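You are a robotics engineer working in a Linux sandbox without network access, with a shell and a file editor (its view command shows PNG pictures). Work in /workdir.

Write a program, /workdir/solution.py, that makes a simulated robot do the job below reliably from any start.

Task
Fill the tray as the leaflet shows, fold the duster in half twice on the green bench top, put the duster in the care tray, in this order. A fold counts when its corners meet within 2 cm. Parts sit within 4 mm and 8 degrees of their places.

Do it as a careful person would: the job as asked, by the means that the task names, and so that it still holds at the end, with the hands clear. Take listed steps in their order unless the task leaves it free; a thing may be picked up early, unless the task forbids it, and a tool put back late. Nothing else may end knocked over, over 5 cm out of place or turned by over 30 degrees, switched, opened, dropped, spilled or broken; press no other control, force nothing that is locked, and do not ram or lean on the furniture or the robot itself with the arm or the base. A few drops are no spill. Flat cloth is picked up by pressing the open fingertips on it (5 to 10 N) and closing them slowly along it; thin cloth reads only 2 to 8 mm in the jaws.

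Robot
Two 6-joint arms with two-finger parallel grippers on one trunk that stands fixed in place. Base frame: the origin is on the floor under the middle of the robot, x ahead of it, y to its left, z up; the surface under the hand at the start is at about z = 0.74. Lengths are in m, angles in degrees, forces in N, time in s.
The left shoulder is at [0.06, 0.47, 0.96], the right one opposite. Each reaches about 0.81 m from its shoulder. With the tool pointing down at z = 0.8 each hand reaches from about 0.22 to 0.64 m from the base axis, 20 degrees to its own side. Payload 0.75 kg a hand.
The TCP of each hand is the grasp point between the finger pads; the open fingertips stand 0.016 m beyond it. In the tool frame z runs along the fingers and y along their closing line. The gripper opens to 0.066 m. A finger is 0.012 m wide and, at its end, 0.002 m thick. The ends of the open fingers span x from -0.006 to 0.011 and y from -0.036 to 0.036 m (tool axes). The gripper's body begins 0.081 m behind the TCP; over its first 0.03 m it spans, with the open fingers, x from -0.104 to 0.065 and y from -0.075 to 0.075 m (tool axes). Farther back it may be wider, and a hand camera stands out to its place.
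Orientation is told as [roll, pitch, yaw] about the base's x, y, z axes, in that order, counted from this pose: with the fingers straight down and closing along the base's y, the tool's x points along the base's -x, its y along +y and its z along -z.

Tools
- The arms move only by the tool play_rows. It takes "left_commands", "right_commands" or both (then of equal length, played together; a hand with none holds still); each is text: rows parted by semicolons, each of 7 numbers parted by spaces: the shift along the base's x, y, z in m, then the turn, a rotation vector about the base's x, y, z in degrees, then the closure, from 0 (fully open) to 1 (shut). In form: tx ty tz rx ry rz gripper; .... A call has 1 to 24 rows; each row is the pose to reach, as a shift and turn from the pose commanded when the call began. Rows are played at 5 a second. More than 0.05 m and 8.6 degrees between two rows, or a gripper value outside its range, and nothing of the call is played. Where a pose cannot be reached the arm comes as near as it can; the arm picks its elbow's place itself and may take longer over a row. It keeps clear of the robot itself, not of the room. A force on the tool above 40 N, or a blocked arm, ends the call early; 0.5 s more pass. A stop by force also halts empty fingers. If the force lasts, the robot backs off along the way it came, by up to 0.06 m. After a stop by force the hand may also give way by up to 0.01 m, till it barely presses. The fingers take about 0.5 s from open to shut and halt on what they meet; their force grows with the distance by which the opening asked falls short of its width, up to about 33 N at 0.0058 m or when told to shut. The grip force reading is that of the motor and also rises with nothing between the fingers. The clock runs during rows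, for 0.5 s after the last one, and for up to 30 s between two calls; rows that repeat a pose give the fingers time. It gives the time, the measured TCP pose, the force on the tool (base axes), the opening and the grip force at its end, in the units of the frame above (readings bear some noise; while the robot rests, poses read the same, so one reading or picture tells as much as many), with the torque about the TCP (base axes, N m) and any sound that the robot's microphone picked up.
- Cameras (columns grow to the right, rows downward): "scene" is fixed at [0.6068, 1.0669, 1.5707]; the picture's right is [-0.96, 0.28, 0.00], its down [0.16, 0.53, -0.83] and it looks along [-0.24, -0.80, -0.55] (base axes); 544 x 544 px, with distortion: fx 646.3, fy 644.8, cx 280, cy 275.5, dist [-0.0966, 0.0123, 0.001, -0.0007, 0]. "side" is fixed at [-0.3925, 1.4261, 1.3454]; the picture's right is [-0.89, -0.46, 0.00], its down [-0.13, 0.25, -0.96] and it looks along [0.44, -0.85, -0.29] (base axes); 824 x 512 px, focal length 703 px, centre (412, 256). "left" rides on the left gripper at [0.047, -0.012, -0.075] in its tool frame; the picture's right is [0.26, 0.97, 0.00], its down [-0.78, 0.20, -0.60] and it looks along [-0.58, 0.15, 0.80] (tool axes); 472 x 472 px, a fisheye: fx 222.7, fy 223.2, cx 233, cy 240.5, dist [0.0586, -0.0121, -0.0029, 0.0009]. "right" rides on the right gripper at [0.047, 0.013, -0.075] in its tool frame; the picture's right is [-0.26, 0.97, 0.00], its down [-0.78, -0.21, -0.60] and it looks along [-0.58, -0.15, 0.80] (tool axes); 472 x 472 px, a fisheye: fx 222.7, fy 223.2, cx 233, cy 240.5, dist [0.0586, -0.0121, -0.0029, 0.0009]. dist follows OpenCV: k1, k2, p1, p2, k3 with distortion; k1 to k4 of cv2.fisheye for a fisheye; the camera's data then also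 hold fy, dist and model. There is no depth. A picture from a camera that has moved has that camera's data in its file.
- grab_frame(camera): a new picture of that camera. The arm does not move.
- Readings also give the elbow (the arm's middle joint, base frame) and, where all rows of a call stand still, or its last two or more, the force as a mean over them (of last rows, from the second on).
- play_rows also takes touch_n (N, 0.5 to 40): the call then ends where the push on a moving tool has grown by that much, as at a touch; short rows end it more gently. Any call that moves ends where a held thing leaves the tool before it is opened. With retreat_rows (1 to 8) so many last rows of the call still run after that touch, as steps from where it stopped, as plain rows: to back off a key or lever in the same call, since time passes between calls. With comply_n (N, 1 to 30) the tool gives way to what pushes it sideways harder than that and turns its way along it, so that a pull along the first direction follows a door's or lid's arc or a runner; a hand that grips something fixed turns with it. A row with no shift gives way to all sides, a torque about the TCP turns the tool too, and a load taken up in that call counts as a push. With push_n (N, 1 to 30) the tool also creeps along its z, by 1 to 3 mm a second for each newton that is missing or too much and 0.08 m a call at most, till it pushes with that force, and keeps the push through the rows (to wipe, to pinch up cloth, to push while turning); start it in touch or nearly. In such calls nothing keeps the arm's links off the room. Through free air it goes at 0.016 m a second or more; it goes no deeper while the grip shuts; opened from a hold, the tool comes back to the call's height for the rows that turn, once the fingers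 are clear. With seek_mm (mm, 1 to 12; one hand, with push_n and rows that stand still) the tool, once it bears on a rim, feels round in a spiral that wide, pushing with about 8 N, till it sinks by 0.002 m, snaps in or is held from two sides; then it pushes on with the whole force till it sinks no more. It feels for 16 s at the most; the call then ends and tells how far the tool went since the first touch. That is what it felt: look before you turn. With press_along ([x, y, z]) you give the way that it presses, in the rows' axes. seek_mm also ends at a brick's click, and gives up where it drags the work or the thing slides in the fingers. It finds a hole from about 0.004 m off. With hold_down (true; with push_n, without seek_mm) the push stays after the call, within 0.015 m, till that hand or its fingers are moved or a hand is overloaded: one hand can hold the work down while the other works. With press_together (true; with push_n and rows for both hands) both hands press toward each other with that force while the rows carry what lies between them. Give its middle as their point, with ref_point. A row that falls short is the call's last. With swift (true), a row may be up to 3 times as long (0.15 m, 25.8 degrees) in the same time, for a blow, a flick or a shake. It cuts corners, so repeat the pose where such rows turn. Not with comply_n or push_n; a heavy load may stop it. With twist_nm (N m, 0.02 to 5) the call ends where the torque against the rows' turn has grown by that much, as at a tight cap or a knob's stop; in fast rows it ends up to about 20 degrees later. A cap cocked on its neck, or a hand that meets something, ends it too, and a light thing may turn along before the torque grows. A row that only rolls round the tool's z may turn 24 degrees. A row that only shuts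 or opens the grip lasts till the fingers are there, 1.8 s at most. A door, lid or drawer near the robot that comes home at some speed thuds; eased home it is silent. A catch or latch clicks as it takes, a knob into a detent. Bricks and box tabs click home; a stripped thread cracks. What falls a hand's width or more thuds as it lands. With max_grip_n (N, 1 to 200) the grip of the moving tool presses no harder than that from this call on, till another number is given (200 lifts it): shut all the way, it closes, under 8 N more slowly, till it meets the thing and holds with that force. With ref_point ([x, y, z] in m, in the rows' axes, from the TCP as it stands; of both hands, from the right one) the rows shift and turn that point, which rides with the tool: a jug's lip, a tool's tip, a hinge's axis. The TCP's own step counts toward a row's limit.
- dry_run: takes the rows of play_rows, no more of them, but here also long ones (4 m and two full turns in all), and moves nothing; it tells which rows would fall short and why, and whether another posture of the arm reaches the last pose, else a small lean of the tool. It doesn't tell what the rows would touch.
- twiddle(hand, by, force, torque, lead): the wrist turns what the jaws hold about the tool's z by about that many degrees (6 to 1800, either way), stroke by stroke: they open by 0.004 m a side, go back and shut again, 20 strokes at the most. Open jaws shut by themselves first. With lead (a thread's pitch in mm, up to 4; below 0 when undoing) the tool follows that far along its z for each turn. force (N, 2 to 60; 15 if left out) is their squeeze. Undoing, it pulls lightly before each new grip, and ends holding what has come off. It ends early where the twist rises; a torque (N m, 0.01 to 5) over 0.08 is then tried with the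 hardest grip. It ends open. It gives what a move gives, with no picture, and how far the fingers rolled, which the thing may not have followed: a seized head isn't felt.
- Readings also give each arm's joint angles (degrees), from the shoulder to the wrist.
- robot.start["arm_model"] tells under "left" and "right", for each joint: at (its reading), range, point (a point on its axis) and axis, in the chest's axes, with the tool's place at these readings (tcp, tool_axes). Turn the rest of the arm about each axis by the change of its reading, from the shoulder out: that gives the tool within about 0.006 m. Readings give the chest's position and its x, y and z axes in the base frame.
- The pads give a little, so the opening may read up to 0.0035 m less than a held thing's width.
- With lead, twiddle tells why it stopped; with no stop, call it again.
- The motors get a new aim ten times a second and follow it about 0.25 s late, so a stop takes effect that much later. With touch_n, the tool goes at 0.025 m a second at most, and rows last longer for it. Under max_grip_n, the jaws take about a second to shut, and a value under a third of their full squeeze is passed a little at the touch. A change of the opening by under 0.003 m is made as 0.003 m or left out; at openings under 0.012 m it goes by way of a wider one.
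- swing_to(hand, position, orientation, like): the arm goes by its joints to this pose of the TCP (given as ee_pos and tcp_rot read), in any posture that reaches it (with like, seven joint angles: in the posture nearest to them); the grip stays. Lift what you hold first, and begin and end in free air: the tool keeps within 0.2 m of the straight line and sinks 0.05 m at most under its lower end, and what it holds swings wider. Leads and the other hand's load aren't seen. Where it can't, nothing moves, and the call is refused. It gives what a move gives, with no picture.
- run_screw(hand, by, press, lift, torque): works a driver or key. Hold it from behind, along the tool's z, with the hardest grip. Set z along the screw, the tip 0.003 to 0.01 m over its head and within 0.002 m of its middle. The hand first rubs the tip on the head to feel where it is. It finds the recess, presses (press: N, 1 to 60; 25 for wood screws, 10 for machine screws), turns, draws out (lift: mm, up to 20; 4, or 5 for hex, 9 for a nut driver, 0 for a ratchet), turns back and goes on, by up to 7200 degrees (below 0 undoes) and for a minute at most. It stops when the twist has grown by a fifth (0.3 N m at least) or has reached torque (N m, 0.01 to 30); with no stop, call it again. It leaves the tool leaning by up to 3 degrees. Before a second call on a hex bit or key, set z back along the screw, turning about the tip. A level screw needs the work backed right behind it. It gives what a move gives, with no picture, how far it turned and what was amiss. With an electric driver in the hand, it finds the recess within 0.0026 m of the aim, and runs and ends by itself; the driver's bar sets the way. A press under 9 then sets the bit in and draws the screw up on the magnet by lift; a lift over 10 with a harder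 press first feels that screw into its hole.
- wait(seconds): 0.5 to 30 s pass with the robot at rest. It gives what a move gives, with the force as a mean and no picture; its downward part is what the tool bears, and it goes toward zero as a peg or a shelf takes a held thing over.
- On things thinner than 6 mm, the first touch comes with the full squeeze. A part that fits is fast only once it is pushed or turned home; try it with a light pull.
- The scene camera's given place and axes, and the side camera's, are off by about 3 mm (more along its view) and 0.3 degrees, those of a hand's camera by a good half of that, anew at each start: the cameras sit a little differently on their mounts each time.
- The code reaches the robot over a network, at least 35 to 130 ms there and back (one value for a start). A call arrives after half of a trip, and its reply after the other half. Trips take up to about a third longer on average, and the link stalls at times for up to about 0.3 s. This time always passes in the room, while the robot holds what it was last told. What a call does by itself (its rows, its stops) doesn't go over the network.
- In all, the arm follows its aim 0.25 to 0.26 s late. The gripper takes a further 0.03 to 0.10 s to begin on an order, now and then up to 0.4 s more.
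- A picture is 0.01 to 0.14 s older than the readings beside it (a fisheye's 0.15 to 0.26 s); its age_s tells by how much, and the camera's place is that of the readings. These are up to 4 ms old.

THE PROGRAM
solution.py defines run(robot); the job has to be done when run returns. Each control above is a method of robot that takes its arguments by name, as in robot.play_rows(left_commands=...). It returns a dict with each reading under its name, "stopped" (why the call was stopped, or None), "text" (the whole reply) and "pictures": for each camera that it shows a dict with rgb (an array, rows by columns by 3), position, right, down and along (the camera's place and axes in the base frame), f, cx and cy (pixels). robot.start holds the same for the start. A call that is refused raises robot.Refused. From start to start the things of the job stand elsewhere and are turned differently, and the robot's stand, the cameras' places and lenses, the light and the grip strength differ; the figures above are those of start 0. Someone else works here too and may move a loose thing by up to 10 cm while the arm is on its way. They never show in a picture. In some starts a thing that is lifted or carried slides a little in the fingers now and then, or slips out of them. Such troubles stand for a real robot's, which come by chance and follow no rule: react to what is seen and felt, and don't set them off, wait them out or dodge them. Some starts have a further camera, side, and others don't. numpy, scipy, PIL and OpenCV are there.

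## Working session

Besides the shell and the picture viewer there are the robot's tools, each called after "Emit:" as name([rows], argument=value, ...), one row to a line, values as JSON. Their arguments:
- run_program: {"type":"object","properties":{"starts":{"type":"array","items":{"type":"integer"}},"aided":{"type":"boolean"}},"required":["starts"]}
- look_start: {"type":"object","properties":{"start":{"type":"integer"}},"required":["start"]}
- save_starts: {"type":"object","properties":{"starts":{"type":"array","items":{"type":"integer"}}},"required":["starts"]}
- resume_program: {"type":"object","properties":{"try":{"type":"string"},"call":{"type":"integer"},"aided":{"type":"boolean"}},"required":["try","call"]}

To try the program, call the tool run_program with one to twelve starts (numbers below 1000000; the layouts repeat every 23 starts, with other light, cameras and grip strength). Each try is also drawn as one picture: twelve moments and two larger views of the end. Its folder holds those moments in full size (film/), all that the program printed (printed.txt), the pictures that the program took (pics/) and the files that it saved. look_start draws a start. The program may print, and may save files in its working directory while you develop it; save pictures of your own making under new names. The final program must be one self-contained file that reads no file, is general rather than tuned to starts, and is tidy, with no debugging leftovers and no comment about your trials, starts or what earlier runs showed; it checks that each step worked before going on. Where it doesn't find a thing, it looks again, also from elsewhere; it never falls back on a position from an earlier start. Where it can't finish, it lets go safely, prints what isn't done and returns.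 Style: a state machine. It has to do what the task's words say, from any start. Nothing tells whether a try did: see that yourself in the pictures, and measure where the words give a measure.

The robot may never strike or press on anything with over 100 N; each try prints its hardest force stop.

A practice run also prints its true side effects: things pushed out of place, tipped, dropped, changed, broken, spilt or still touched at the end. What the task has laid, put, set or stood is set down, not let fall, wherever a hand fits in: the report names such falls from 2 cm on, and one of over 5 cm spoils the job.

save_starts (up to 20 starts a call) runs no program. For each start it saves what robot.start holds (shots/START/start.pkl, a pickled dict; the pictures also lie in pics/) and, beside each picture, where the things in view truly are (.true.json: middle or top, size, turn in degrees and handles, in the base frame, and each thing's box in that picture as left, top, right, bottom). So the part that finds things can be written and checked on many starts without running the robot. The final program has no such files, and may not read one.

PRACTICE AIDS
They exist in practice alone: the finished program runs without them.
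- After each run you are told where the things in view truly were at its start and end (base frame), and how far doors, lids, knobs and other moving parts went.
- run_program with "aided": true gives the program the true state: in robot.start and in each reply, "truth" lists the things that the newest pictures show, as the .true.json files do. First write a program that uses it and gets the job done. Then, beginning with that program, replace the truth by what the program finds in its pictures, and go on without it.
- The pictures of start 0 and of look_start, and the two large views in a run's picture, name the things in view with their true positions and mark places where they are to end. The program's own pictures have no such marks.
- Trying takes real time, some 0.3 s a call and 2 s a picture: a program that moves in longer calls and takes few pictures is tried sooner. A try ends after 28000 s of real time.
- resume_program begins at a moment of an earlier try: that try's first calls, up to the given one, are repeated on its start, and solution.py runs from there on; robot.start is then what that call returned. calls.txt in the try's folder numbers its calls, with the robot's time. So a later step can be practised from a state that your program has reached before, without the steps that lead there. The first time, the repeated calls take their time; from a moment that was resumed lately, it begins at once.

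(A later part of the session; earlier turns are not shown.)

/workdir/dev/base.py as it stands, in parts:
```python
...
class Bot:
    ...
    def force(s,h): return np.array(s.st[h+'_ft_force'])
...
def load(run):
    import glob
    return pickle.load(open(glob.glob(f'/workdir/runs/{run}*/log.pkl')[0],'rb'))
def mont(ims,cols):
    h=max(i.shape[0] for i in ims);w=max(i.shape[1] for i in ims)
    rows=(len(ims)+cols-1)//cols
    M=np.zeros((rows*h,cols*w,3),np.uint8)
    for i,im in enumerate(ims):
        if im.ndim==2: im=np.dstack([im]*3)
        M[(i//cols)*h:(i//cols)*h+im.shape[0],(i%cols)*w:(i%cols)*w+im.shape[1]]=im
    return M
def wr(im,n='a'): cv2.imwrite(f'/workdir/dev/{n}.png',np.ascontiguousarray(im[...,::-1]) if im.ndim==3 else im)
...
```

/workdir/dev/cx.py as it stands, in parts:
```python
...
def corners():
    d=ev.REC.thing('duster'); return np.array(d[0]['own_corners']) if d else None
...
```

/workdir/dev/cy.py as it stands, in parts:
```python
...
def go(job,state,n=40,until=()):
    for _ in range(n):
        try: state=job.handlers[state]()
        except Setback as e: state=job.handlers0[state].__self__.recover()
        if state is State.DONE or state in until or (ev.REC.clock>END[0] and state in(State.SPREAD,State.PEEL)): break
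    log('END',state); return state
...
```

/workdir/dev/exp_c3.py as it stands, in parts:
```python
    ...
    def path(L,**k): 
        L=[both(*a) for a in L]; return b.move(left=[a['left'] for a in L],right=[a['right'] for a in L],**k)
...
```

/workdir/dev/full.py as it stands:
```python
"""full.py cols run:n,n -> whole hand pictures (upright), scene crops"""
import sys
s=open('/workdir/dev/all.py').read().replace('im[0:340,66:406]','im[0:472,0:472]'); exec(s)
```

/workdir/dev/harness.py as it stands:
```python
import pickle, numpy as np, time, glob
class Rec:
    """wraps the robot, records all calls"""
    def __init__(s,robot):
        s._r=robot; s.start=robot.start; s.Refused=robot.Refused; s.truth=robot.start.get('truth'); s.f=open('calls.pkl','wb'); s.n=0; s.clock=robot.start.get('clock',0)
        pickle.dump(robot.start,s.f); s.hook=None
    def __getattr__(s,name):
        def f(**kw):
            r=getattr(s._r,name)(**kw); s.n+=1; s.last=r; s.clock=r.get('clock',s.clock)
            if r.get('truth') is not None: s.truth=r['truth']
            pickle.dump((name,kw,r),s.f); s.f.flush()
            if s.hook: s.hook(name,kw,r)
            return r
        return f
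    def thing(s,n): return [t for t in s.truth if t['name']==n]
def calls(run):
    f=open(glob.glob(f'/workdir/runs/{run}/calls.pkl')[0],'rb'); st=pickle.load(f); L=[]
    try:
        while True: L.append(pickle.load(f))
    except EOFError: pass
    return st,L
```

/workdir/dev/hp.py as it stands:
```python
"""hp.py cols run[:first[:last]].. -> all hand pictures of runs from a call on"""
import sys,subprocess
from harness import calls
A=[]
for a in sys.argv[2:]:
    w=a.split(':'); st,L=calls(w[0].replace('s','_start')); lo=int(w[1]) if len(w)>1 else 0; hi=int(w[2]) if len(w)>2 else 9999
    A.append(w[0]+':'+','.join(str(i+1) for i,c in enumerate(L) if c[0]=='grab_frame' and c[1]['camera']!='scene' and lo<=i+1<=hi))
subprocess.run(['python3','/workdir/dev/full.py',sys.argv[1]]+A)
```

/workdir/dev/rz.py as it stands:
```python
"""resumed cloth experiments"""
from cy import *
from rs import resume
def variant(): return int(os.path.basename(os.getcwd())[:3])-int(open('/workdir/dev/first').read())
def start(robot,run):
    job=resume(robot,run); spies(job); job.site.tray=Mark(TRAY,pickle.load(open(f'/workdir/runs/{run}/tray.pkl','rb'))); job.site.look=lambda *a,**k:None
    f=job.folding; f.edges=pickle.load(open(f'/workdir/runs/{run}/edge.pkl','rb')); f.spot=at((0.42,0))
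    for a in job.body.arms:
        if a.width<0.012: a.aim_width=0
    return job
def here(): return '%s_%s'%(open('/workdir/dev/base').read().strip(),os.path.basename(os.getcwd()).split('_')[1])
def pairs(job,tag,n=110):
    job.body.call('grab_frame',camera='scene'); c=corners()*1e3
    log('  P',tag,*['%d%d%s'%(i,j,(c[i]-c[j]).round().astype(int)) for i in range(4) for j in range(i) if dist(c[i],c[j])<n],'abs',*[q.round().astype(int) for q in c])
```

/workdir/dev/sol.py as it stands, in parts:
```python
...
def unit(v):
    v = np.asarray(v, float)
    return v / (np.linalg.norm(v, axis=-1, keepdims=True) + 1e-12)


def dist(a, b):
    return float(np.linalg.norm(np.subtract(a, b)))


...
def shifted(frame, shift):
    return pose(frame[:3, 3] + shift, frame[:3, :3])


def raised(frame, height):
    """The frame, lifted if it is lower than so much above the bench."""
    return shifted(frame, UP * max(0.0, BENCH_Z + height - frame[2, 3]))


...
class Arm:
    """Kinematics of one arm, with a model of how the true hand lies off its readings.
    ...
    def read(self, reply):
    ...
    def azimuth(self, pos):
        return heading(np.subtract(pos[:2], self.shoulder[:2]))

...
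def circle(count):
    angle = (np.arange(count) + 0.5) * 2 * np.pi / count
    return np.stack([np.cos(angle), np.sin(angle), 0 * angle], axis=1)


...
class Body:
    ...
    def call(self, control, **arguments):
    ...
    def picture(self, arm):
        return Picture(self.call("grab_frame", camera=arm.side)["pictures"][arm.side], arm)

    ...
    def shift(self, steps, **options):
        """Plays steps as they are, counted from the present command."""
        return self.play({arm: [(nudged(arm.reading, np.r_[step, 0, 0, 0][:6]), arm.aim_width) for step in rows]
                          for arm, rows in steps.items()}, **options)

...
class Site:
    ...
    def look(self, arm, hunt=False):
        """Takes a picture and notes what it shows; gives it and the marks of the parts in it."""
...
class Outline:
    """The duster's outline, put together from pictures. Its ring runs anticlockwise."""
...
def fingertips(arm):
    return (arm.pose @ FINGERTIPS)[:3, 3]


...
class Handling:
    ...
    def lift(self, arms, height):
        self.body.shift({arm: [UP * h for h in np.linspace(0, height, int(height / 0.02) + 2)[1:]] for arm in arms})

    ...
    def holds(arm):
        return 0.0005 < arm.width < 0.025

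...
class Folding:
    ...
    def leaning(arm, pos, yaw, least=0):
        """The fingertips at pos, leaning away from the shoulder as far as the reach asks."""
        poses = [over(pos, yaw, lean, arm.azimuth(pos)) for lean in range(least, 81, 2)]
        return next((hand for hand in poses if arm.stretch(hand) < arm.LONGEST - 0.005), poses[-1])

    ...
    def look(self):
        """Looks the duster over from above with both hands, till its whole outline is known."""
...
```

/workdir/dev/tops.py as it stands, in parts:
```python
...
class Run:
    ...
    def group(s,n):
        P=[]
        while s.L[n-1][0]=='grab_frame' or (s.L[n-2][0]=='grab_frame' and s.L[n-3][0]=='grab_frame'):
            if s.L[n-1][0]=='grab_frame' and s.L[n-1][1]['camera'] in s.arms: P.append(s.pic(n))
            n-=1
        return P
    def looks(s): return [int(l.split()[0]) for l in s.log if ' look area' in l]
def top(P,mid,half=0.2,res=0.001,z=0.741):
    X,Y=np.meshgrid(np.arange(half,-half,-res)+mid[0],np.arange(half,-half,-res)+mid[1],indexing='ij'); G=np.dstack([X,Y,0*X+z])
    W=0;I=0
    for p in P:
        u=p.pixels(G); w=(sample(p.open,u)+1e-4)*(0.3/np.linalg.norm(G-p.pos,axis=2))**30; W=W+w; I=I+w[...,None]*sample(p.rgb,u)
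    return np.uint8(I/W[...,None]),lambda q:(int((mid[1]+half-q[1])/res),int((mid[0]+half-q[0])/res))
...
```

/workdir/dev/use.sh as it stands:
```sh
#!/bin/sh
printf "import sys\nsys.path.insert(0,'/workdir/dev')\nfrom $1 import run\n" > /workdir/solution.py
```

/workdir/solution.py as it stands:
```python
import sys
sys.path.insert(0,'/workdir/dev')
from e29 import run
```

View /workdir/dev/a.png

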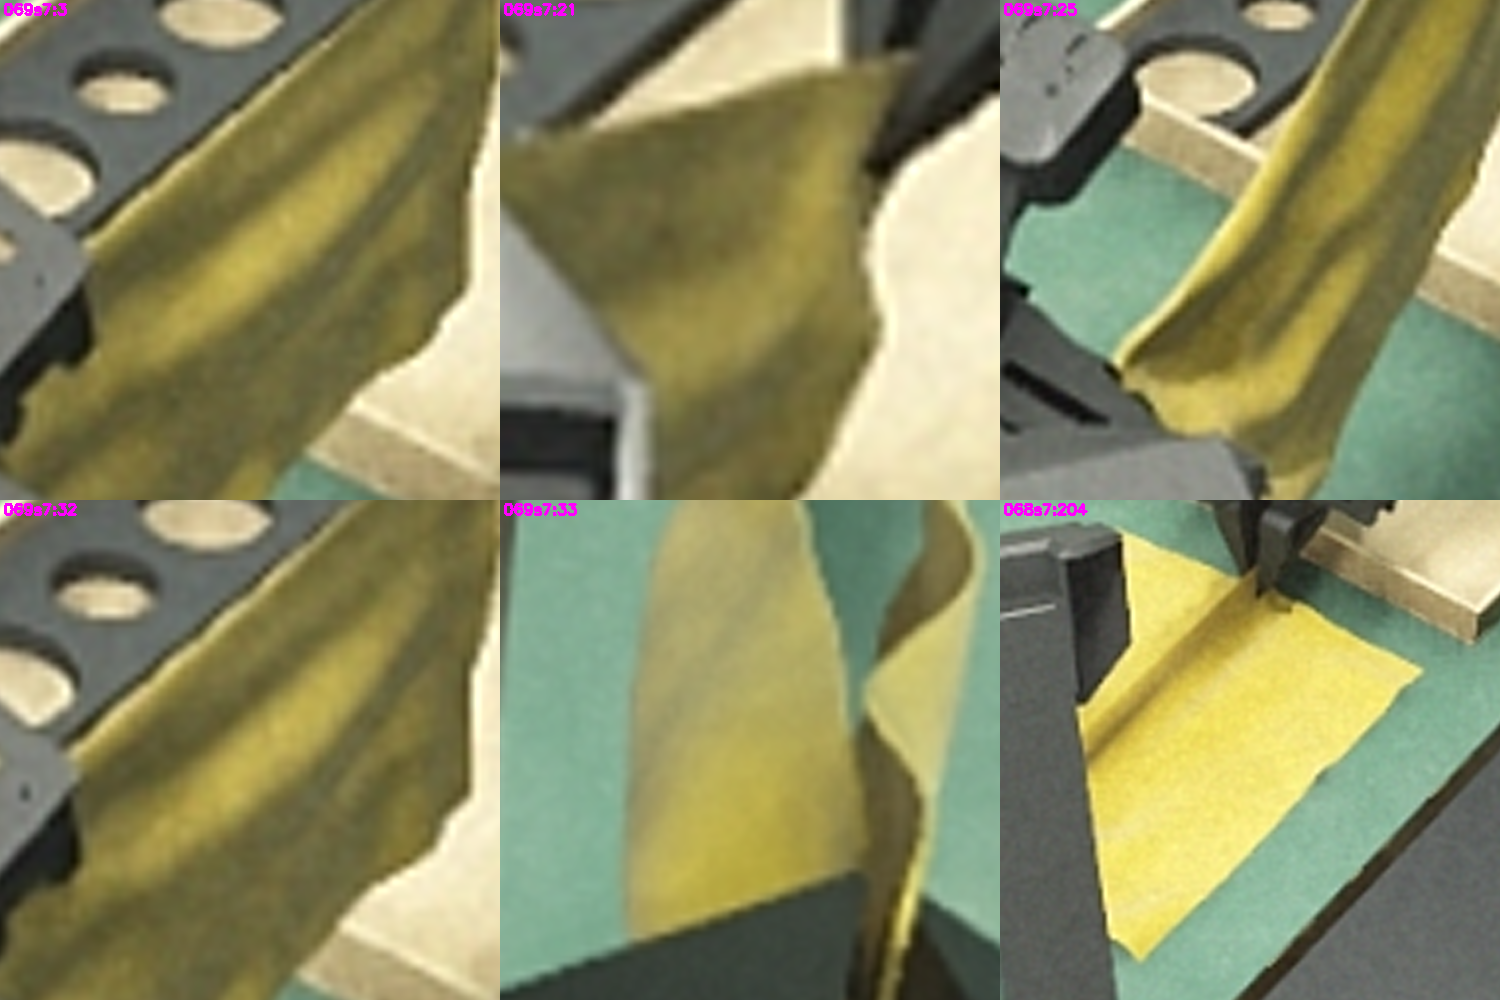

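```bash
cd /workdir/dev; cat > t38.py <<'E'
import sys,glob,re,numpy as np
def C(l):
    m=re.findall(r'\((-?\d+) (-?\d+) (-?\d+)\)',l); return np.array(m,float) if len(m)==4 else None
for r in sys.argv[1:]:
  for d in sorted(glob.glob('/workdir/runs/%s_*'%r),key=lambda d:int(d.split('start')[1])):
    out=[]
    for l in open(d+'/log.txt'):
        w=l.split()
        if 'TRUE' in l and C(l) is not None and w[3] in('look','hanging','placed'):
            c=C(l); D=np.linalg.norm(c[:,None]-c,axis=2); s=[D[i,(i+1)%4] for i in range(4)]
            if min(s)>235: out.append('%s%+.0f(%s)'%(w[3][0],(D[0,2]-D[1,3])/1.414,','.join('%.0f'%(x-294) for x in s)))
            elif w[3]=='look': out.append('.')
        elif len(w)>5 and w[2]=='choose_pair': out.append(w[5][0].upper())
        elif len(w)==3 and w[2] in('FOLD','DRAG','SMOOTH'): out.append(w[2])
    print(d[14:],' '.join(out))
E
python3 t38.py 067 068
```

```text
067_start0 . DRAG . . . l+273(-26,-11,-40,-18) l+272(-33,-21,-52,-26) l+292(-27,-22,-22,-32) . . . . . l+13(-10,-9,-6,-9) FOLD . . FOLD
067_start1 . DRAG . . . . . . . . . . . . . .
067_start2 
067_start3 . DRAG . . . . . . . . . . . . l+281(-41,-53,-38,-37) .
067_start4 
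067_start5 
067_start6 
067_start7 
067_start8 . DRAG . . . l-6(-2,-35,-9,-1) . l-4(-0,-34,-9,-1) FOLD . . FOLD . . . . . . . l+23(-22,-24,-9,-8) . . l+23(-25,-20,-9,-9) . . . l+21(-26,-22,-8,-11) .
067_start9 . . . . . . . l+250(-7,-51,-15,-51) . . . . h+238(-42,-22,-52,-52) l+268(-25,-17,-46,-26) h+2(-27,-59,-54,-5) . .
067_start10 . . . . . . . . . . . . . . .
067_start11 
068_start7 . DRAG . F . B . F . F h+28(-36,-37,-34,-59) l+12(-2,-11,-4,-8) FOLD . . FOLD . . B . F . DRAG . F
068_start12 . DRAG . F . B l+22(-25,-23,-17,-52) F l+14(-12,-2,-8,-1) FOLD . . FOLD . . F . F . B
068_start13 . DRAG . F l+7(-10,0,-2,-12) FOLD . . FOLD . . F . F . B . F l+43(-32,-26,-7,-16) SMOOTH l+37(-27,-21,-6,-16) B
068_start14 . DRAG . F . B l+5(-15,-3,-13,-16) FOLD . . FOLD . . F . B . F . B
068_start15 . DRAG . B . F . B . F . B . F l+1(-12,-5,-4,-9) FOLD . . FOLD . . F . B
068_start16 . DRAG . F . B l+13(-3,-14,-7,-17) FOLD . F . B . F . B . F l+54(-5,-30,-27,-26) B l+25(-47,-7,-14,-16) F
068_start17 . DRAG . B . F . F . B . F l+6(-12,-10,-15,-17) FOLD . . FOLD . . F
068_start18 . DRAG . F . B l+33(-24,-23,-13,-15) F l+7(-3,-5,-4,-6) FOLD . . FOLD . . B . F . B
068_start19 . DRAG . F . B l+1(-14,-28,-12,-7) FOLD . . FOLD . . B . DRAG . DRAG . F . F
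068_start20 . DRAG . DRAG . F . B . F . B . F l+38(-5,-2,-15,-58) SMOOTH l+35(-1,-2,-20,-57) B . F l+27(-4,1,-11,-42) FOLD . F
068_start21 . DRAG . F . B . F . SMOOTH l+43(0,-3,-19,-59) B . F l+24(-4,-3,-14,-35) FOLD . . . DRAG . F . B
068_start22 . DRAG . F . B . DRAG . DRAG . F . B . F . F . B . F . B
```

```bash
cd /workdir/dev; cat > t39.py <<'E'
"""t39.py cols runs.. -> the flat states before fold 1, contrast raised"""
from tops import *
cols=int(sys.argv[1]); ims=[]
for a in sys.argv[2:]:
    R=Run(a.replace('s','_start'))
    for i,l in enumerate(R.log):
        if l.endswith(' FOLD') and ' look area' in R.log[i-1] and float(R.log[i-1].split()[4])>0.8:
            n=int(l.split()[0]); P=R.group(n); o=Outline(P); c=[p.corners for p in P if p.corners is not None][0]
            im,px=top(P,o.middle,0.18,0.36*cols/1500); g=im[...,1].astype(np.float32); d=np.clip(128+(cv2.GaussianBlur(g,(0,0),1.5)-cv2.GaussianBlur(g,(0,0),14))*7,0,255)
            im=np.uint8(np.dstack([d]*3))
            for k,q in enumerate(c): cv2.circle(im,px(q),3,(255,0,0),-1); cv2.putText(im,'%d z%.0f'%(k,q[2]*1e3-741),px(q*0.85+0.15*o.middle),0,0.5,(255,0,0),1)
            cv2.putText(im,'%s %+.0f'%(a,(dist(c[0],c[2])-dist(c[1],c[3]))*707),(3,14),0,0.5,(255,0,255),2); ims.append(im)
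wr(mont(ims,cols))
E
python3 t39.py 3 068s7 068s12 068s13 068s15 068s17 068s18 068s19 068s21 068s16
```

```text
(no output)
```

View /workdir/dev/a.png

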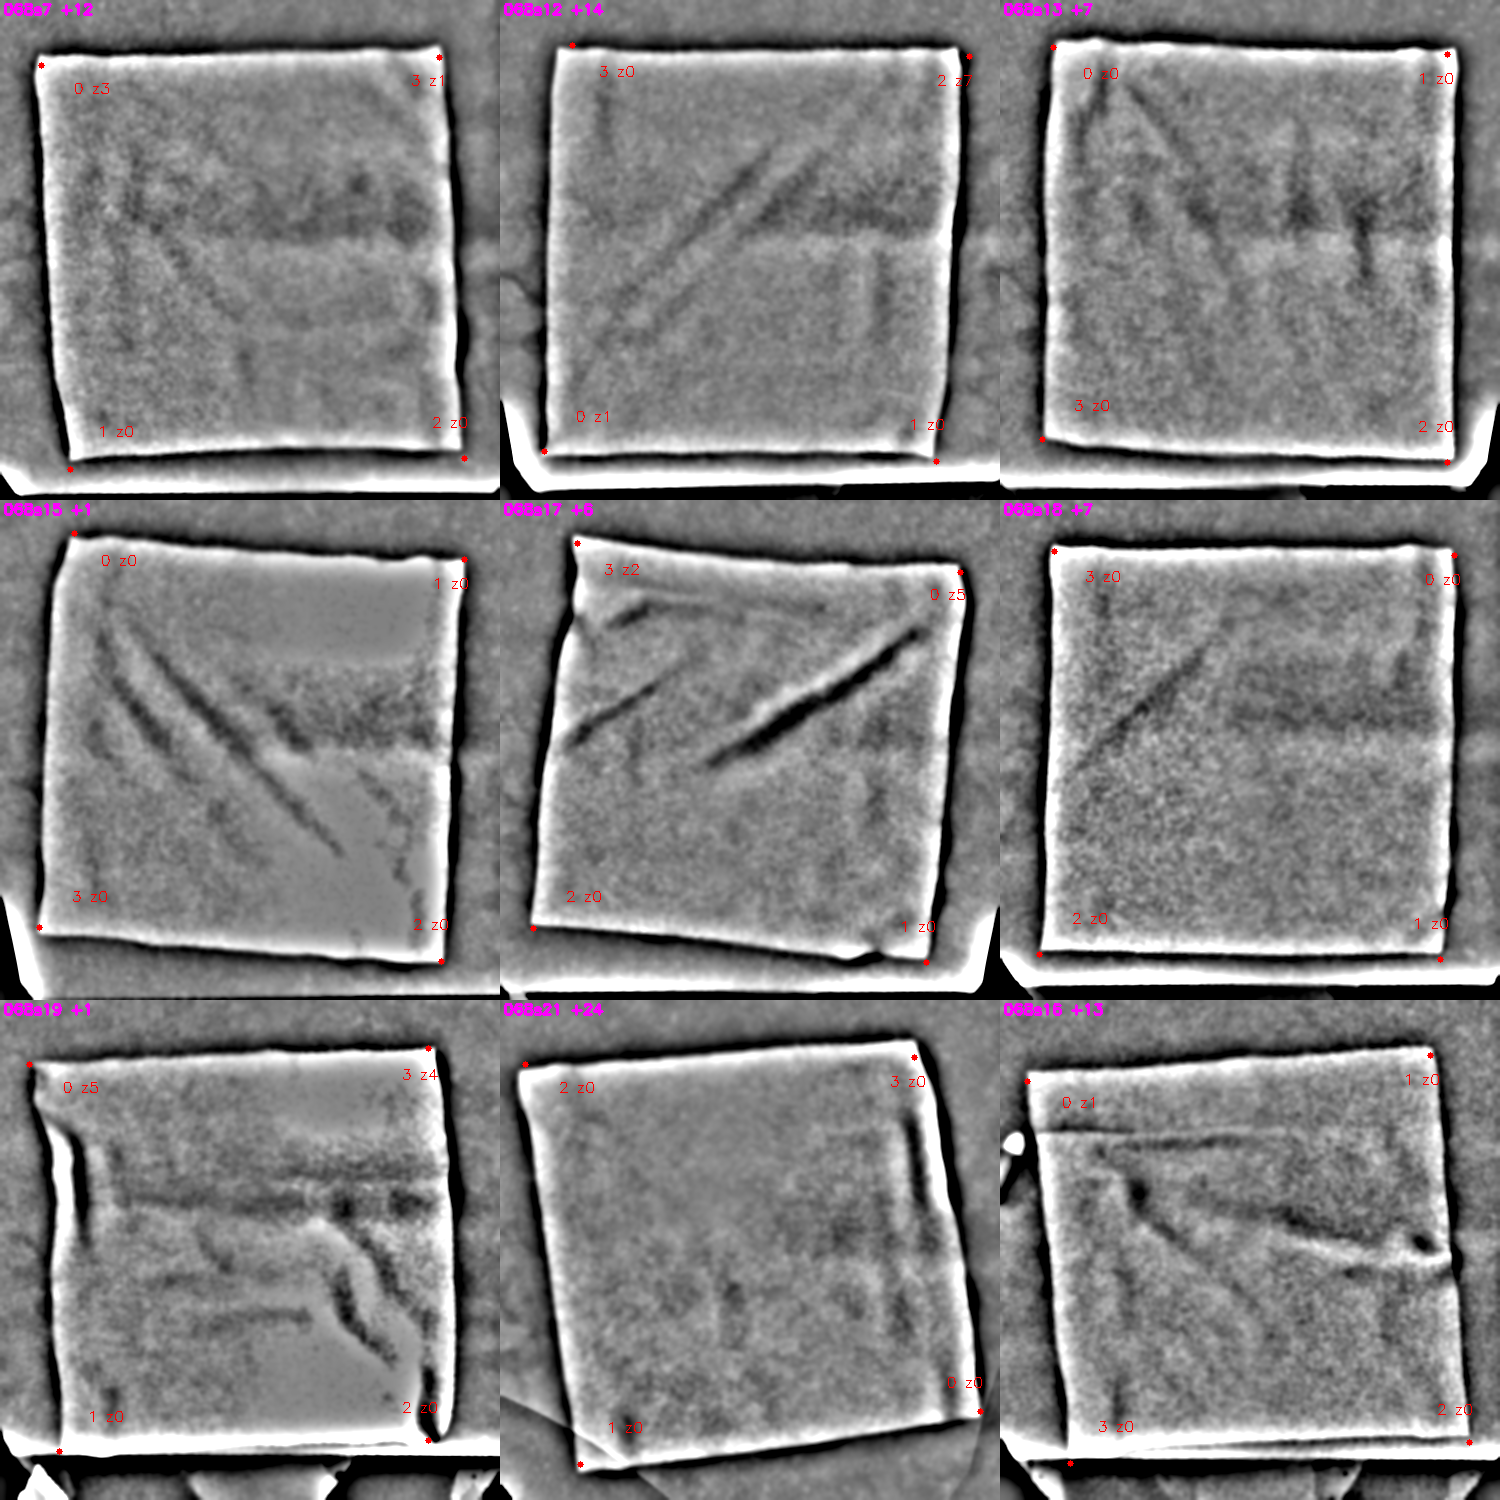

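```bash
cd /workdir/dev; grep -v "come_down\|stop" ../runs/068_start21/log.txt | sed -n '/^1[4-9][0-9] /,/^27[0-9] /p' | cut -c1-190 | head -60; python3 hp.py 3 068s21:170:245
```

```text
140 247 SPREAD
143 250   TRUE look ('(241 -145 741) (244 147 741) (525 153 741) (467 -124 741)', 0.92, 0.755)
143 250    look area 0.97 stray 9 fit 32 cuts [3. 9. 3. 5.] front 224 quad [ 236. -147.  491. -137.  534.  158.  233.  148.] GAPS 
143 250    choose_pair most 213 forth
143 250 HANG
144 254    press [512. 126.]5/0 [ 479. -104.]-4/0
157 285   TRUE pinched ('(238 -145 741) (243 147 741) (517 129 740) (449 -111 741)', 0.85, 0.761)
157 285    pinch left 2.1 [501. 120. 742.] right 1.8 [ 470. -100.  747.] GAPS 
159 290   TRUE hanging ('(317 -175 869) (280 103 831) (337 110 1065) (308 -125 1051)', 0.2, 1.091)
159 290    stretch span 212 of 213 pull 6.8 widths 2.1 1.8 GAPS 
165 303 SPREAD
171 309   TRUE look ('(290 -182 741) (248 107 741) (536 152 741) (516 -123 741)', 0.95, 0.752)
171 309    look area 1.01 stray 12 fit 14 cuts [ 2. 10.  4.  4.] front 224 quad [ 286. -185.  556. -136.  536.  160.  240.  107.] GAPS 
171 309 SMOOTH
171 309    press [ 523. -109.]51/4
180 328 SPREAD
183 330   TRUE look ('(292 -184 741) (248 107 741) (536 152 741) (519 -122 741)', 0.95, 0.752)
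183 330    look area 1.01 stray 12 fit 13 cuts [2. 9. 4. 4.] front 224 quad [ 288. -186.  559. -133.  536.  160.  239.  107.] GAPS 
183 330    choose_pair most 213 back
183 330 HANG
184 334    press [257.  80.]4/0 [ 295. -151.]13/0
193 352   TRUE pinched ('(276 -152 746) (245 84 741) (529 149 741) (507 -123 741)', 0.89, 0.772)
193 352    pinch left 7.6 [252.  75. 757.] right 2.1 [ 283. -142.  760.] GAPS 
195 357   TRUE hanging ('(426 -113 1042) (418 101 1042) (464 138 804) (451 -135 824)', 0.18, 1.072)
195 357    stretch span 214 of 213 pull 10.9 widths 1.8 2.1 GAPS 
203 372 SPREAD
206 376   TRUE look ('(244 -146 741) (242 146 741) (532 147 741) (472 -129 741)', 0.93, 0.755)
206 376    look area 0.99 stray 8 fit 29 cuts [3. 9. 3. 4.] front 224 quad [ 240. -148.  499. -140.  537.  156.  235.  148.] GAPS 
206 376    choose_pair most 213 forth
206 376 HANG
207 379    press [515. 123.]2/0 [ 486. -107.]-4/0
219 398   TRUE pinched ('(249 -155 741) (238 138 741) (522 124 740) (466 -107 741)', 0.87, 0.762)
219 398    pinch left 2.1 [503. 116. 742.] right 1.6 [ 475. -103.  746.] GAPS 
221 402   TRUE hanging ('(312 -142 875) (262 104 829) (338 105 1061) (334 -131 1049)', 0.26, 1.089)
221 402    stretch span 212 of 213 pull 7.5 widths 2.1 1.6 GAPS 
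227 416 SPREAD
233 421   TRUE look ('(293 -179 741) (255 109 741) (543 149 741) (548 -131 741)', 0.96, 0.754)
233 421    look area 1.01 stray 6 fit 11 cuts [3. 8. 4. 4.] front 224 quad [ 288. -185.  563. -140.  541.  155.  247.  111.] GAPS 
233 421 FOLD
236 424    press [395. 118.]-81/15 [ 425. -149.]-261/15
251 446   TRUE pinched ('(331 -179 741) (283 110 741) (520 151 741) (524 -133 741)', 0.78, 0.773)
251 446    pinch left 2.3 [391. 118. 757.] right 2.1 [ 420. -151.  751.] GAPS 
254 450   TRUE hanging ('(325 -153 803) (317 138 788) (323 152 781) (308 -126 792)', 0.09, 0.924)
254 450    stretch span 269 of 264 pull 7.3 widths 2.3 2.3 GAPS 21:17 30:34
256 454   TRUE waited ('(320 -153 803) (309 138 788) (322 152 781) (302 -125 794)', 0.09, 0.924)
258 456   TRUE shaken ('(320 -153 813) (307 139 797) (322 152 790) (301 -125 804)', 0.09, 0.934)
261 463   TRUE placed ('(304 -153 741) (298 142 743) (297 161 741) (297 -127 760)', 0.49, 0.76)
261 463    tips [408. 133. 743.] [ 406. -134.  744.] GAPS 21:19 30:33
263 466 REVIEW
266 469   TRUE look ('(301 -151 741) (294 140 743) (292 159 741) (295 -126 760)', 0.51, 0.76)
266 469    look area 0.53 stray 20 fit 29 cuts [12.  8.  8.  3.] front 224 quad [ 271. -152.  425. -149.  429.  145.  282.  165.] GAPS 21:19 30:32
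266 469 SLIDE
267 472    press [352.   4.]-13/24
280 495 REVIEW
283 499   TRUE look ('(247 36 741) (538 76 743) (557 79 741) (270 45 760)', 0.5, 0.76)
283 499    look area 0.52 stray 19 fit 31 cuts [ 8.  9.  4. 12.] front 224 quad [258. -81. 553. -58. 556.  92. 238.  64.] GAPS 21:19 30:31
283 499 SPREAD
286 500   TRUE look ('(247 36 741) (538 76 743) (557 79 741) (270 45 760)', 0.5, 0.76)
286 500    look area 0.52 stray 19 fit 143 cuts [ 8.  8.  3. 11.] front 224 quad [258. -81. 553. -58. 555.  93. 237.  63.] GAPS 21:19 30:31
286 500 DRAG
```

View /workdir/dev/a.png

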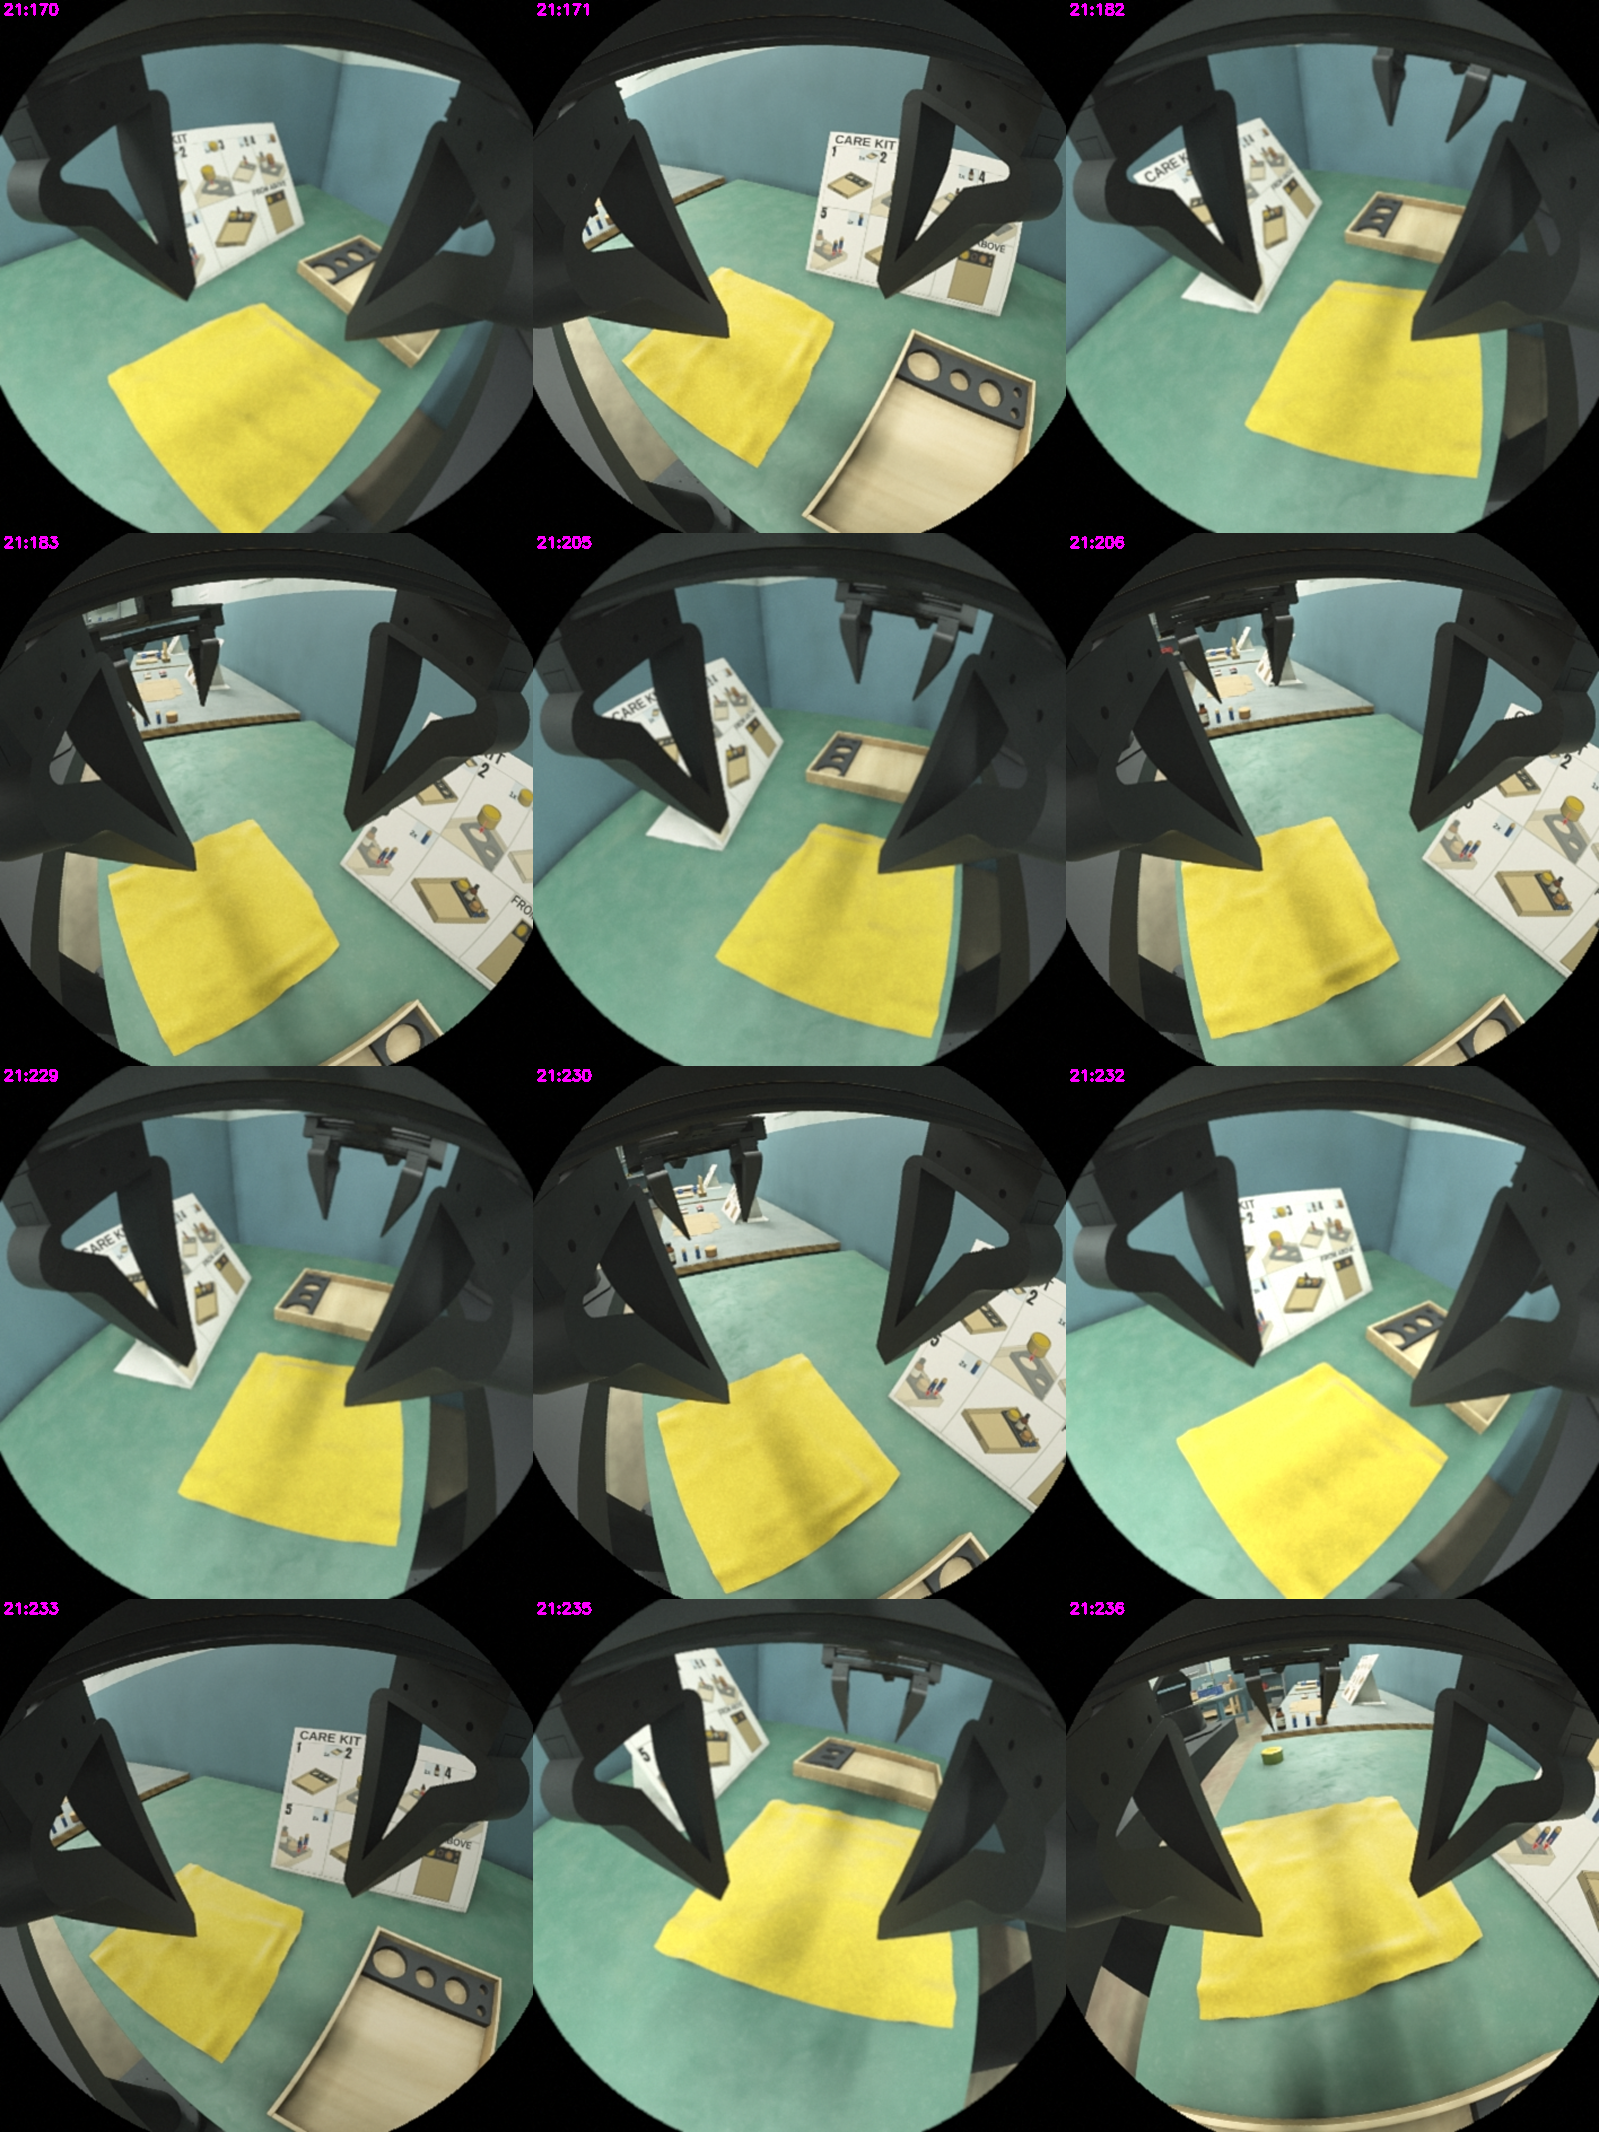

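```bash
cd /workdir/dev; cat > t40.py <<'E'
from data import *
st,L=calls('069_start7'); s0=calls('068_start7')[0]; arms={h:Arm(h,s0) for h in('left','right')}
for h,(e,c) in pickle.load(open('/workdir/runs/068_start7/cal.pkl','rb')).items(): arms[h].errors=e
for a in arms.values(): a.read(st)
for name,k,r in L:
    if 'left_ee_pos' in r:
        for a in arms.values(): a.read(r)
    if name=='grab_frame' and k['camera']=='scene':
        c=np.array([t for t in r['truth'] if t['name']=='duster'][0]['own_corners']); l,rr=fingertips(arms['left']),fingertips(arms['right']); u=unit(l-rr); v=np.cross(u,[1,0,0])
        print('%4.0f'%np.degrees(np.arcsin(u[2])),'span %.0f'%(dist(l,rr)*1e3),*[((q-(l+rr)/2)@np.array([[1,0,0],u,v]).T*1e3).round().astype(int) for q in c],[t for t in r['truth'] if t['name']=='duster'][0]['centre'])
E
python3 t40.py; python3 -c "import mujoco" 2>&1 | tail -1
```

```text
   0 span 269 [  1 145 115] [ -7 126 105] [   0 -150  121] [   9 -140  120] [0.313, 0.035, 0.855]
   0 span 269 [  1 146 114] [ -7 127 105] [  -7 -150  122] [   3 -139  121] [0.311, 0.035, 0.951]
  11 span 268 [ -1 145 115] [-10 122 106] [  -9 -151  122] [   1 -139  123] [0.311, 0.046, 0.958]
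  -1 span 270 [  1 145 115] [ -2 126 106] [  -9 -151  122] [   0 -139  122] [0.311, 0.031, 0.953]
 -10 span 269 [  0 145 115] [ -8 130 106] [  -7 -151  122] [   3 -140  121] [0.311, 0.026, 0.953]
   3 span 268 [ -2 145 116] [-12 124 107] [  -9 -152  121] [   0 -140  120] [0.31, 0.039, 0.95]
  20 span 268 [  0 144 115] [ -6 114 105] [ -11 -150  123] [   0 -140  122] [0.31, 0.051, 0.955]
  -2 span 269 [ -1 146 115] [ -4 127 106] [  -7 -150  123] [   2 -139  122] [0.312, 0.031, 0.951]
 -19 span 268 [ -1 146 116] [-11 132 105] [  -1 -150  121] [  10 -139  120] [0.31, 0.018, 0.955]
   3 span 268 [ -1 145 115] [-13 125 106] [  -9 -152  120] [   0 -141  121] [0.311, 0.038, 0.95]
  28 span 262 [ -2 143 115] [ -2  98 102] [ -15 -153  121] [  -2 -141  122] [0.311, 0.058, 0.961]
   1 span 269 [  0 145 116] [ -9 127 105] [ -10 -151  122] [  -2 -140  122] [0.31, 0.035, 0.946]
 -27 span 263 [ -9 147 115] [-13 133 103] [   1 -149  120] [   8 -138  119] [0.311, 0.011, 0.961]
   1 span 269 [ -1 145 116] [-10 126 106] [  -9 -151  122] [   0 -140  122] [0.309, 0.037, 0.945]
  -0 span 270 [ -3 146 115] [ -9 126 106] [  -8 -150  122] [   1 -139  122] [0.311, 0.035, 0.95]
  -1 span 269 [ -1 146 115] [ -9 127 105] [  -6 -150  123] [   3 -139  122] [0.311, 0.032, 0.951]
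```

```bash
cd /workdir/dev; cat > t41.py <<'E'
import sys,glob,re,numpy as np,os
def C(l):
    m=re.findall(r'\((-?\d+) (-?\d+) (-?\d+)\)',l); return np.array(m,float) if len(m)==4 else None
for d in sorted(glob.glob('/workdir/runs/0*'),key=lambda d:(int(d.split('start')[1]),d)):
    if not os.path.exists(d+'/log.txt'): continue
    out=[]; last=None
    for l in open(d+'/log.txt'):
        if 'TRUE' in l and C(l) is not None:
            c=C(l); D=np.linalg.norm(c[:,None]-c,axis=2); s=[D[i,(i+1)%4] for i in range(4)]
            if min(s)>268 and min(D[0,2],D[1,3])>340 and c[:,2].max()<750 and (last is None or np.abs(c-last).max()>4): out.append('%+.0f(%s|%.0f,%.0f)'%((D[0,2]-D[1,3])/1.414,','.join('%.0f'%(x-294) for x in s),D[0,2]-416,D[1,3]-416)); last=c
    if out: print(d[14:].replace('_start','s'),*out[:4])
E
python3 t41.py
```

```text
067s0 +13(-10,-9,-6,-9|-3,-21)
049s2 +6(-8,-15,-8,-8|-9,-18)
049s4 +22(-16,-1,-12,-16|-1,-32)
049s7 +8(-4,-4,-25,-3|-7,-19)
068s7 +12(-2,-11,-4,-8|-1,-18)
049s8 +23(-4,-22,-8,-13|-1,-34)
020s12 +7(-25,-13,-20,-7|-18,-28) +5(-22,-15,-11,-13|-18,-26) +9(-25,-10,-7,-17|-15,-28) +9(-22,-8,-18,-14|-16,-28)
039s12 +15(-7,-11,-6,-7|-1,-22) +15(-7,-11,-6,-4|0,-21) +20(-6,-23,-5,-4|0,-28) +16(-6,-14,-5,-4|0,-22)
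047s12 +30(-21,-15,-6,-25|-4,-46)
068s12 +14(-12,-2,-8,-1|2,-18)
068s13 +7(-10,0,-2,-12|-4,-14)
068s15 +1(-12,-5,-4,-9|-10,-11)
014s16 +4(-5,-17,-8,-3|-9,-15)
068s16 +13(-3,-14,-7,-17|-5,-24)
068s17 +6(-12,-10,-15,-17|-15,-23)
068s18 +33(-24,-23,-13,-15|-5,-51) +7(-3,-5,-4,-6|-2,-11)
```

```bash
cd /workdir/dev; cat > e29.py <<'E'
from rz import *
def rel(job,tag):
    L,R=job.body.arms; job.body.call('grab_frame',camera='scene'); c=corners(); l,r=fingertips(L),fingertips(R); u=unit(l-r); v=np.cross(u,[1,0,0])
    log(tag,'span %.0f pull %.1f %.1f w %.1f %.1f'%(dist(l,r)*1e3,-L.force@u,R.force@u,L.width*1e3,R.width*1e3),*[((q-(l+r)/2)@np.array([[1,0,0],u,v]).T*1e3).round().astype(int) for q in c])
def run(robot):
    job=start(robot,here()); f=job.folding; b=job.body; L,R=b.arms
    rel(job,'start')
    for k in range(12):
        b.shift({L:[[0,0.002,0]]*2,R:[[0,-0.002,0]]*2}); rel(job,'step')
        if k in(3,6,9): b.picture(L)
        if not(f.hands.holds(L) and f.hands.holds(R)): break
E
```

```text
(no output)
```

Emit:
resume_program(try="068_start7", call=207, aided=true)

```text
start 7: the program ran to its end; ended at 384 s after 28 calls; force stops 0; side effects: care wax on the floor; care oil on the floor; care block on the floor; care stick1 on the floor; care stick2 on the floor; care cloth is still touched; picture: runs/070_start7/film.png
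truly, at the start (base frame, m): wax tin middle [0.321, 0.379, 0.755], turned -40.0 degrees; oil bottle middle [0.317, 0.475, 0.782], turned -38.0 degrees; cork sanding block middle [0.346, 0.302, 0.757], turned 180.0 degrees; filler stick middle [0.378, 0.506, 0.766], turned -61.0 degrees; filler stick middle [0.585, 0.406, 0.766], turned 0.0 degrees; duster middle [0.524, 0.259, 0.76], its own corners [[0.491, 0.359, 0.741], [0.506, 0.265, 0.741], [0.615, 0.162, 0.741], [0.488, 0.264, 0.786]], 20% lying open; green bench top top [0.608, 0.05, 0.74], turned -90.0 degrees; care tray top [0.391, -0.275, 0.744], turned -90.0 degrees; care tray middle [0.428, -0.275, 0.755], turned -90.0 degrees
truly, at the end (base frame, m): duster middle [0.301, 0.031, 0.864], its own corners [[0.313, 0.179, 0.803], [0.311, 0.158, 0.807], [0.3, -0.119, 0.791], [0.309, -0.104, 0.794]], 7% lying open; green bench top top [0.608, 0.05, 0.74], turned -90.0 degrees; care tray middle [0.428, -0.275, 0.755], turned -90.0 degrees
```

```bash
cd /workdir; cat runs/070_*/log.txt
```

```text
1 371 start span 269 pull 2.4 3.2 w 2.1 1.9 [  2 145 115] [ -8 127 105] [   1 -150  121] [  10 -140  120]
3 372 step span 271 pull 2.6 4.5 w 2.1 1.9 [ -1 145 114] [ -8 127 106] [  -7 -151  121] [   2 -140  122]
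5 373 step span 273 pull 3.9 5.0 w 2.2 1.9 [  0 145 113] [ -5 127 105] [  -9 -152  121] [   0 -140  122]
7 374 step span 274 pull 5.6 7.1 w 2.2 1.9 [  0 145 113] [ -4 126 106] [  -8 -151  122] [   1 -139  122]
9 375 step span 275 pull 6.0 6.9 w 2.2 1.9 [  1 145 113] [ -2 126 106] [  -7 -151  121] [   2 -139  120]
12 376 step span 276 pull 6.9 6.9 w 2.2 1.9 [  2 145 113] [ -2 126 106] [  -7 -152  122] [   2 -139  121]
14 377 step span 276 pull 8.0 8.1 w 2.2 1.9 [  1 145 112] [ -2 125 106] [  -8 -152  122] [   2 -139  120]
16 378 step span 278 pull 9.7 9.8 w 2.2 1.9 [  3 145 112] [ -1 124 106] [  -7 -152  122] [   2 -139  119]
19 380 step span 279 pull 11.2 11.3 w 2.2 1.9 [  3 145 111] [  0 125 106] [  -8 -153  122] [   2 -139  119]
21 381 step span 279 pull 11.9 12.9 w 2.2 1.9 [  3 145 112] [ -1 124 106] [  -8 -152  122] [   1 -139  119]
23 382 step span 280 pull 12.9 13.0 w 2.2 1.9 [  4 145 111] [  2 123 107] [  -7 -153  122] [   3 -139  119]
26 383 step span 281 pull 14.9 14.6 w 2.2 1.9 [  4 145 111] [  2 123 107] [  -8 -153  122] [   1 -139  119]
28 384 step span 282 pull 15.6 16.0 w 2.2 1.9 [  6 144 111] [  4 123 106] [  -7 -154  122] [   2 -139  119]
```

```bash
cd /workdir/dev; cat > e30.py <<'E'
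from rz import *
def shape(job,tag):
    job.body.call('grab_frame',camera='scene'); c=corners()*1e3; D=np.linalg.norm(c[:,None]-c,axis=2); L,R=job.body.arms
    log(tag,'sides',*['%.0f'%(D[i,(i+1)%4]-294) for i in range(4)],'diag %.0f %.0f'%(D[0,2]-416,D[1,3]-416),'z',(c[:,2]-741).round(),'top %.0f'%(ev.REC.thing('duster')[0]['top_z']*1e3-741),
        '| tips to corner',*['%.0f'%min(dist(fingertips(a)[:2]*1e3,q[:2]) for q in c) for a in (L,R)],'F',L.force.round(),R.force.round()); return c/1e3
def iron(job,i,j,inset=0.07,push=10,steps=8,step=0.006):
    f=job.folding; b=job.body; L,R=b.arms; c=shape(job,'before %d%d'%(i,j))
    if c[i][1]<c[j][1]: i,j=j,i
    mid=c.mean(0); P={L:at(c[i]+inset*unit(mid-c[i])),R:at(c[j]+inset*unit(mid-c[j]))}; u=unit(P[L]-P[R])
    H={a:f.leaning(a,P[a],a.azimuth(P[a]),10) for a in P}
    b.go({a:[raised(a.pose,0.12),(shifted(H[a],UP*0.06),0.004),shifted(H[a],UP*0.015)] for a in H},rest=1)
    b.shift({a:[UP*(H[a][2,3]-a.pos[2])*s for s in(.5,1)] for a in H}); b.shift({a:[np.zeros(3)]*4 for a in H},push_n=push,press_along=DOWN); shape(job,'pressed')
    for k in range(steps):
        b.shift({L:[u*step*s for s in(.5,1,1)],R:[-u*step*s for s in(.5,1,1)]},push_n=push,press_along=DOWN); shape(job,'  step')
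    f.hands.lift(b.arms,0.06); shape(job,'after'); f.look()
def run(robot):
    job=start(robot,here()); iron(job,1,3,steps=12,step=0.008)
E
./use.sh e30
```

```text
(no output)
```

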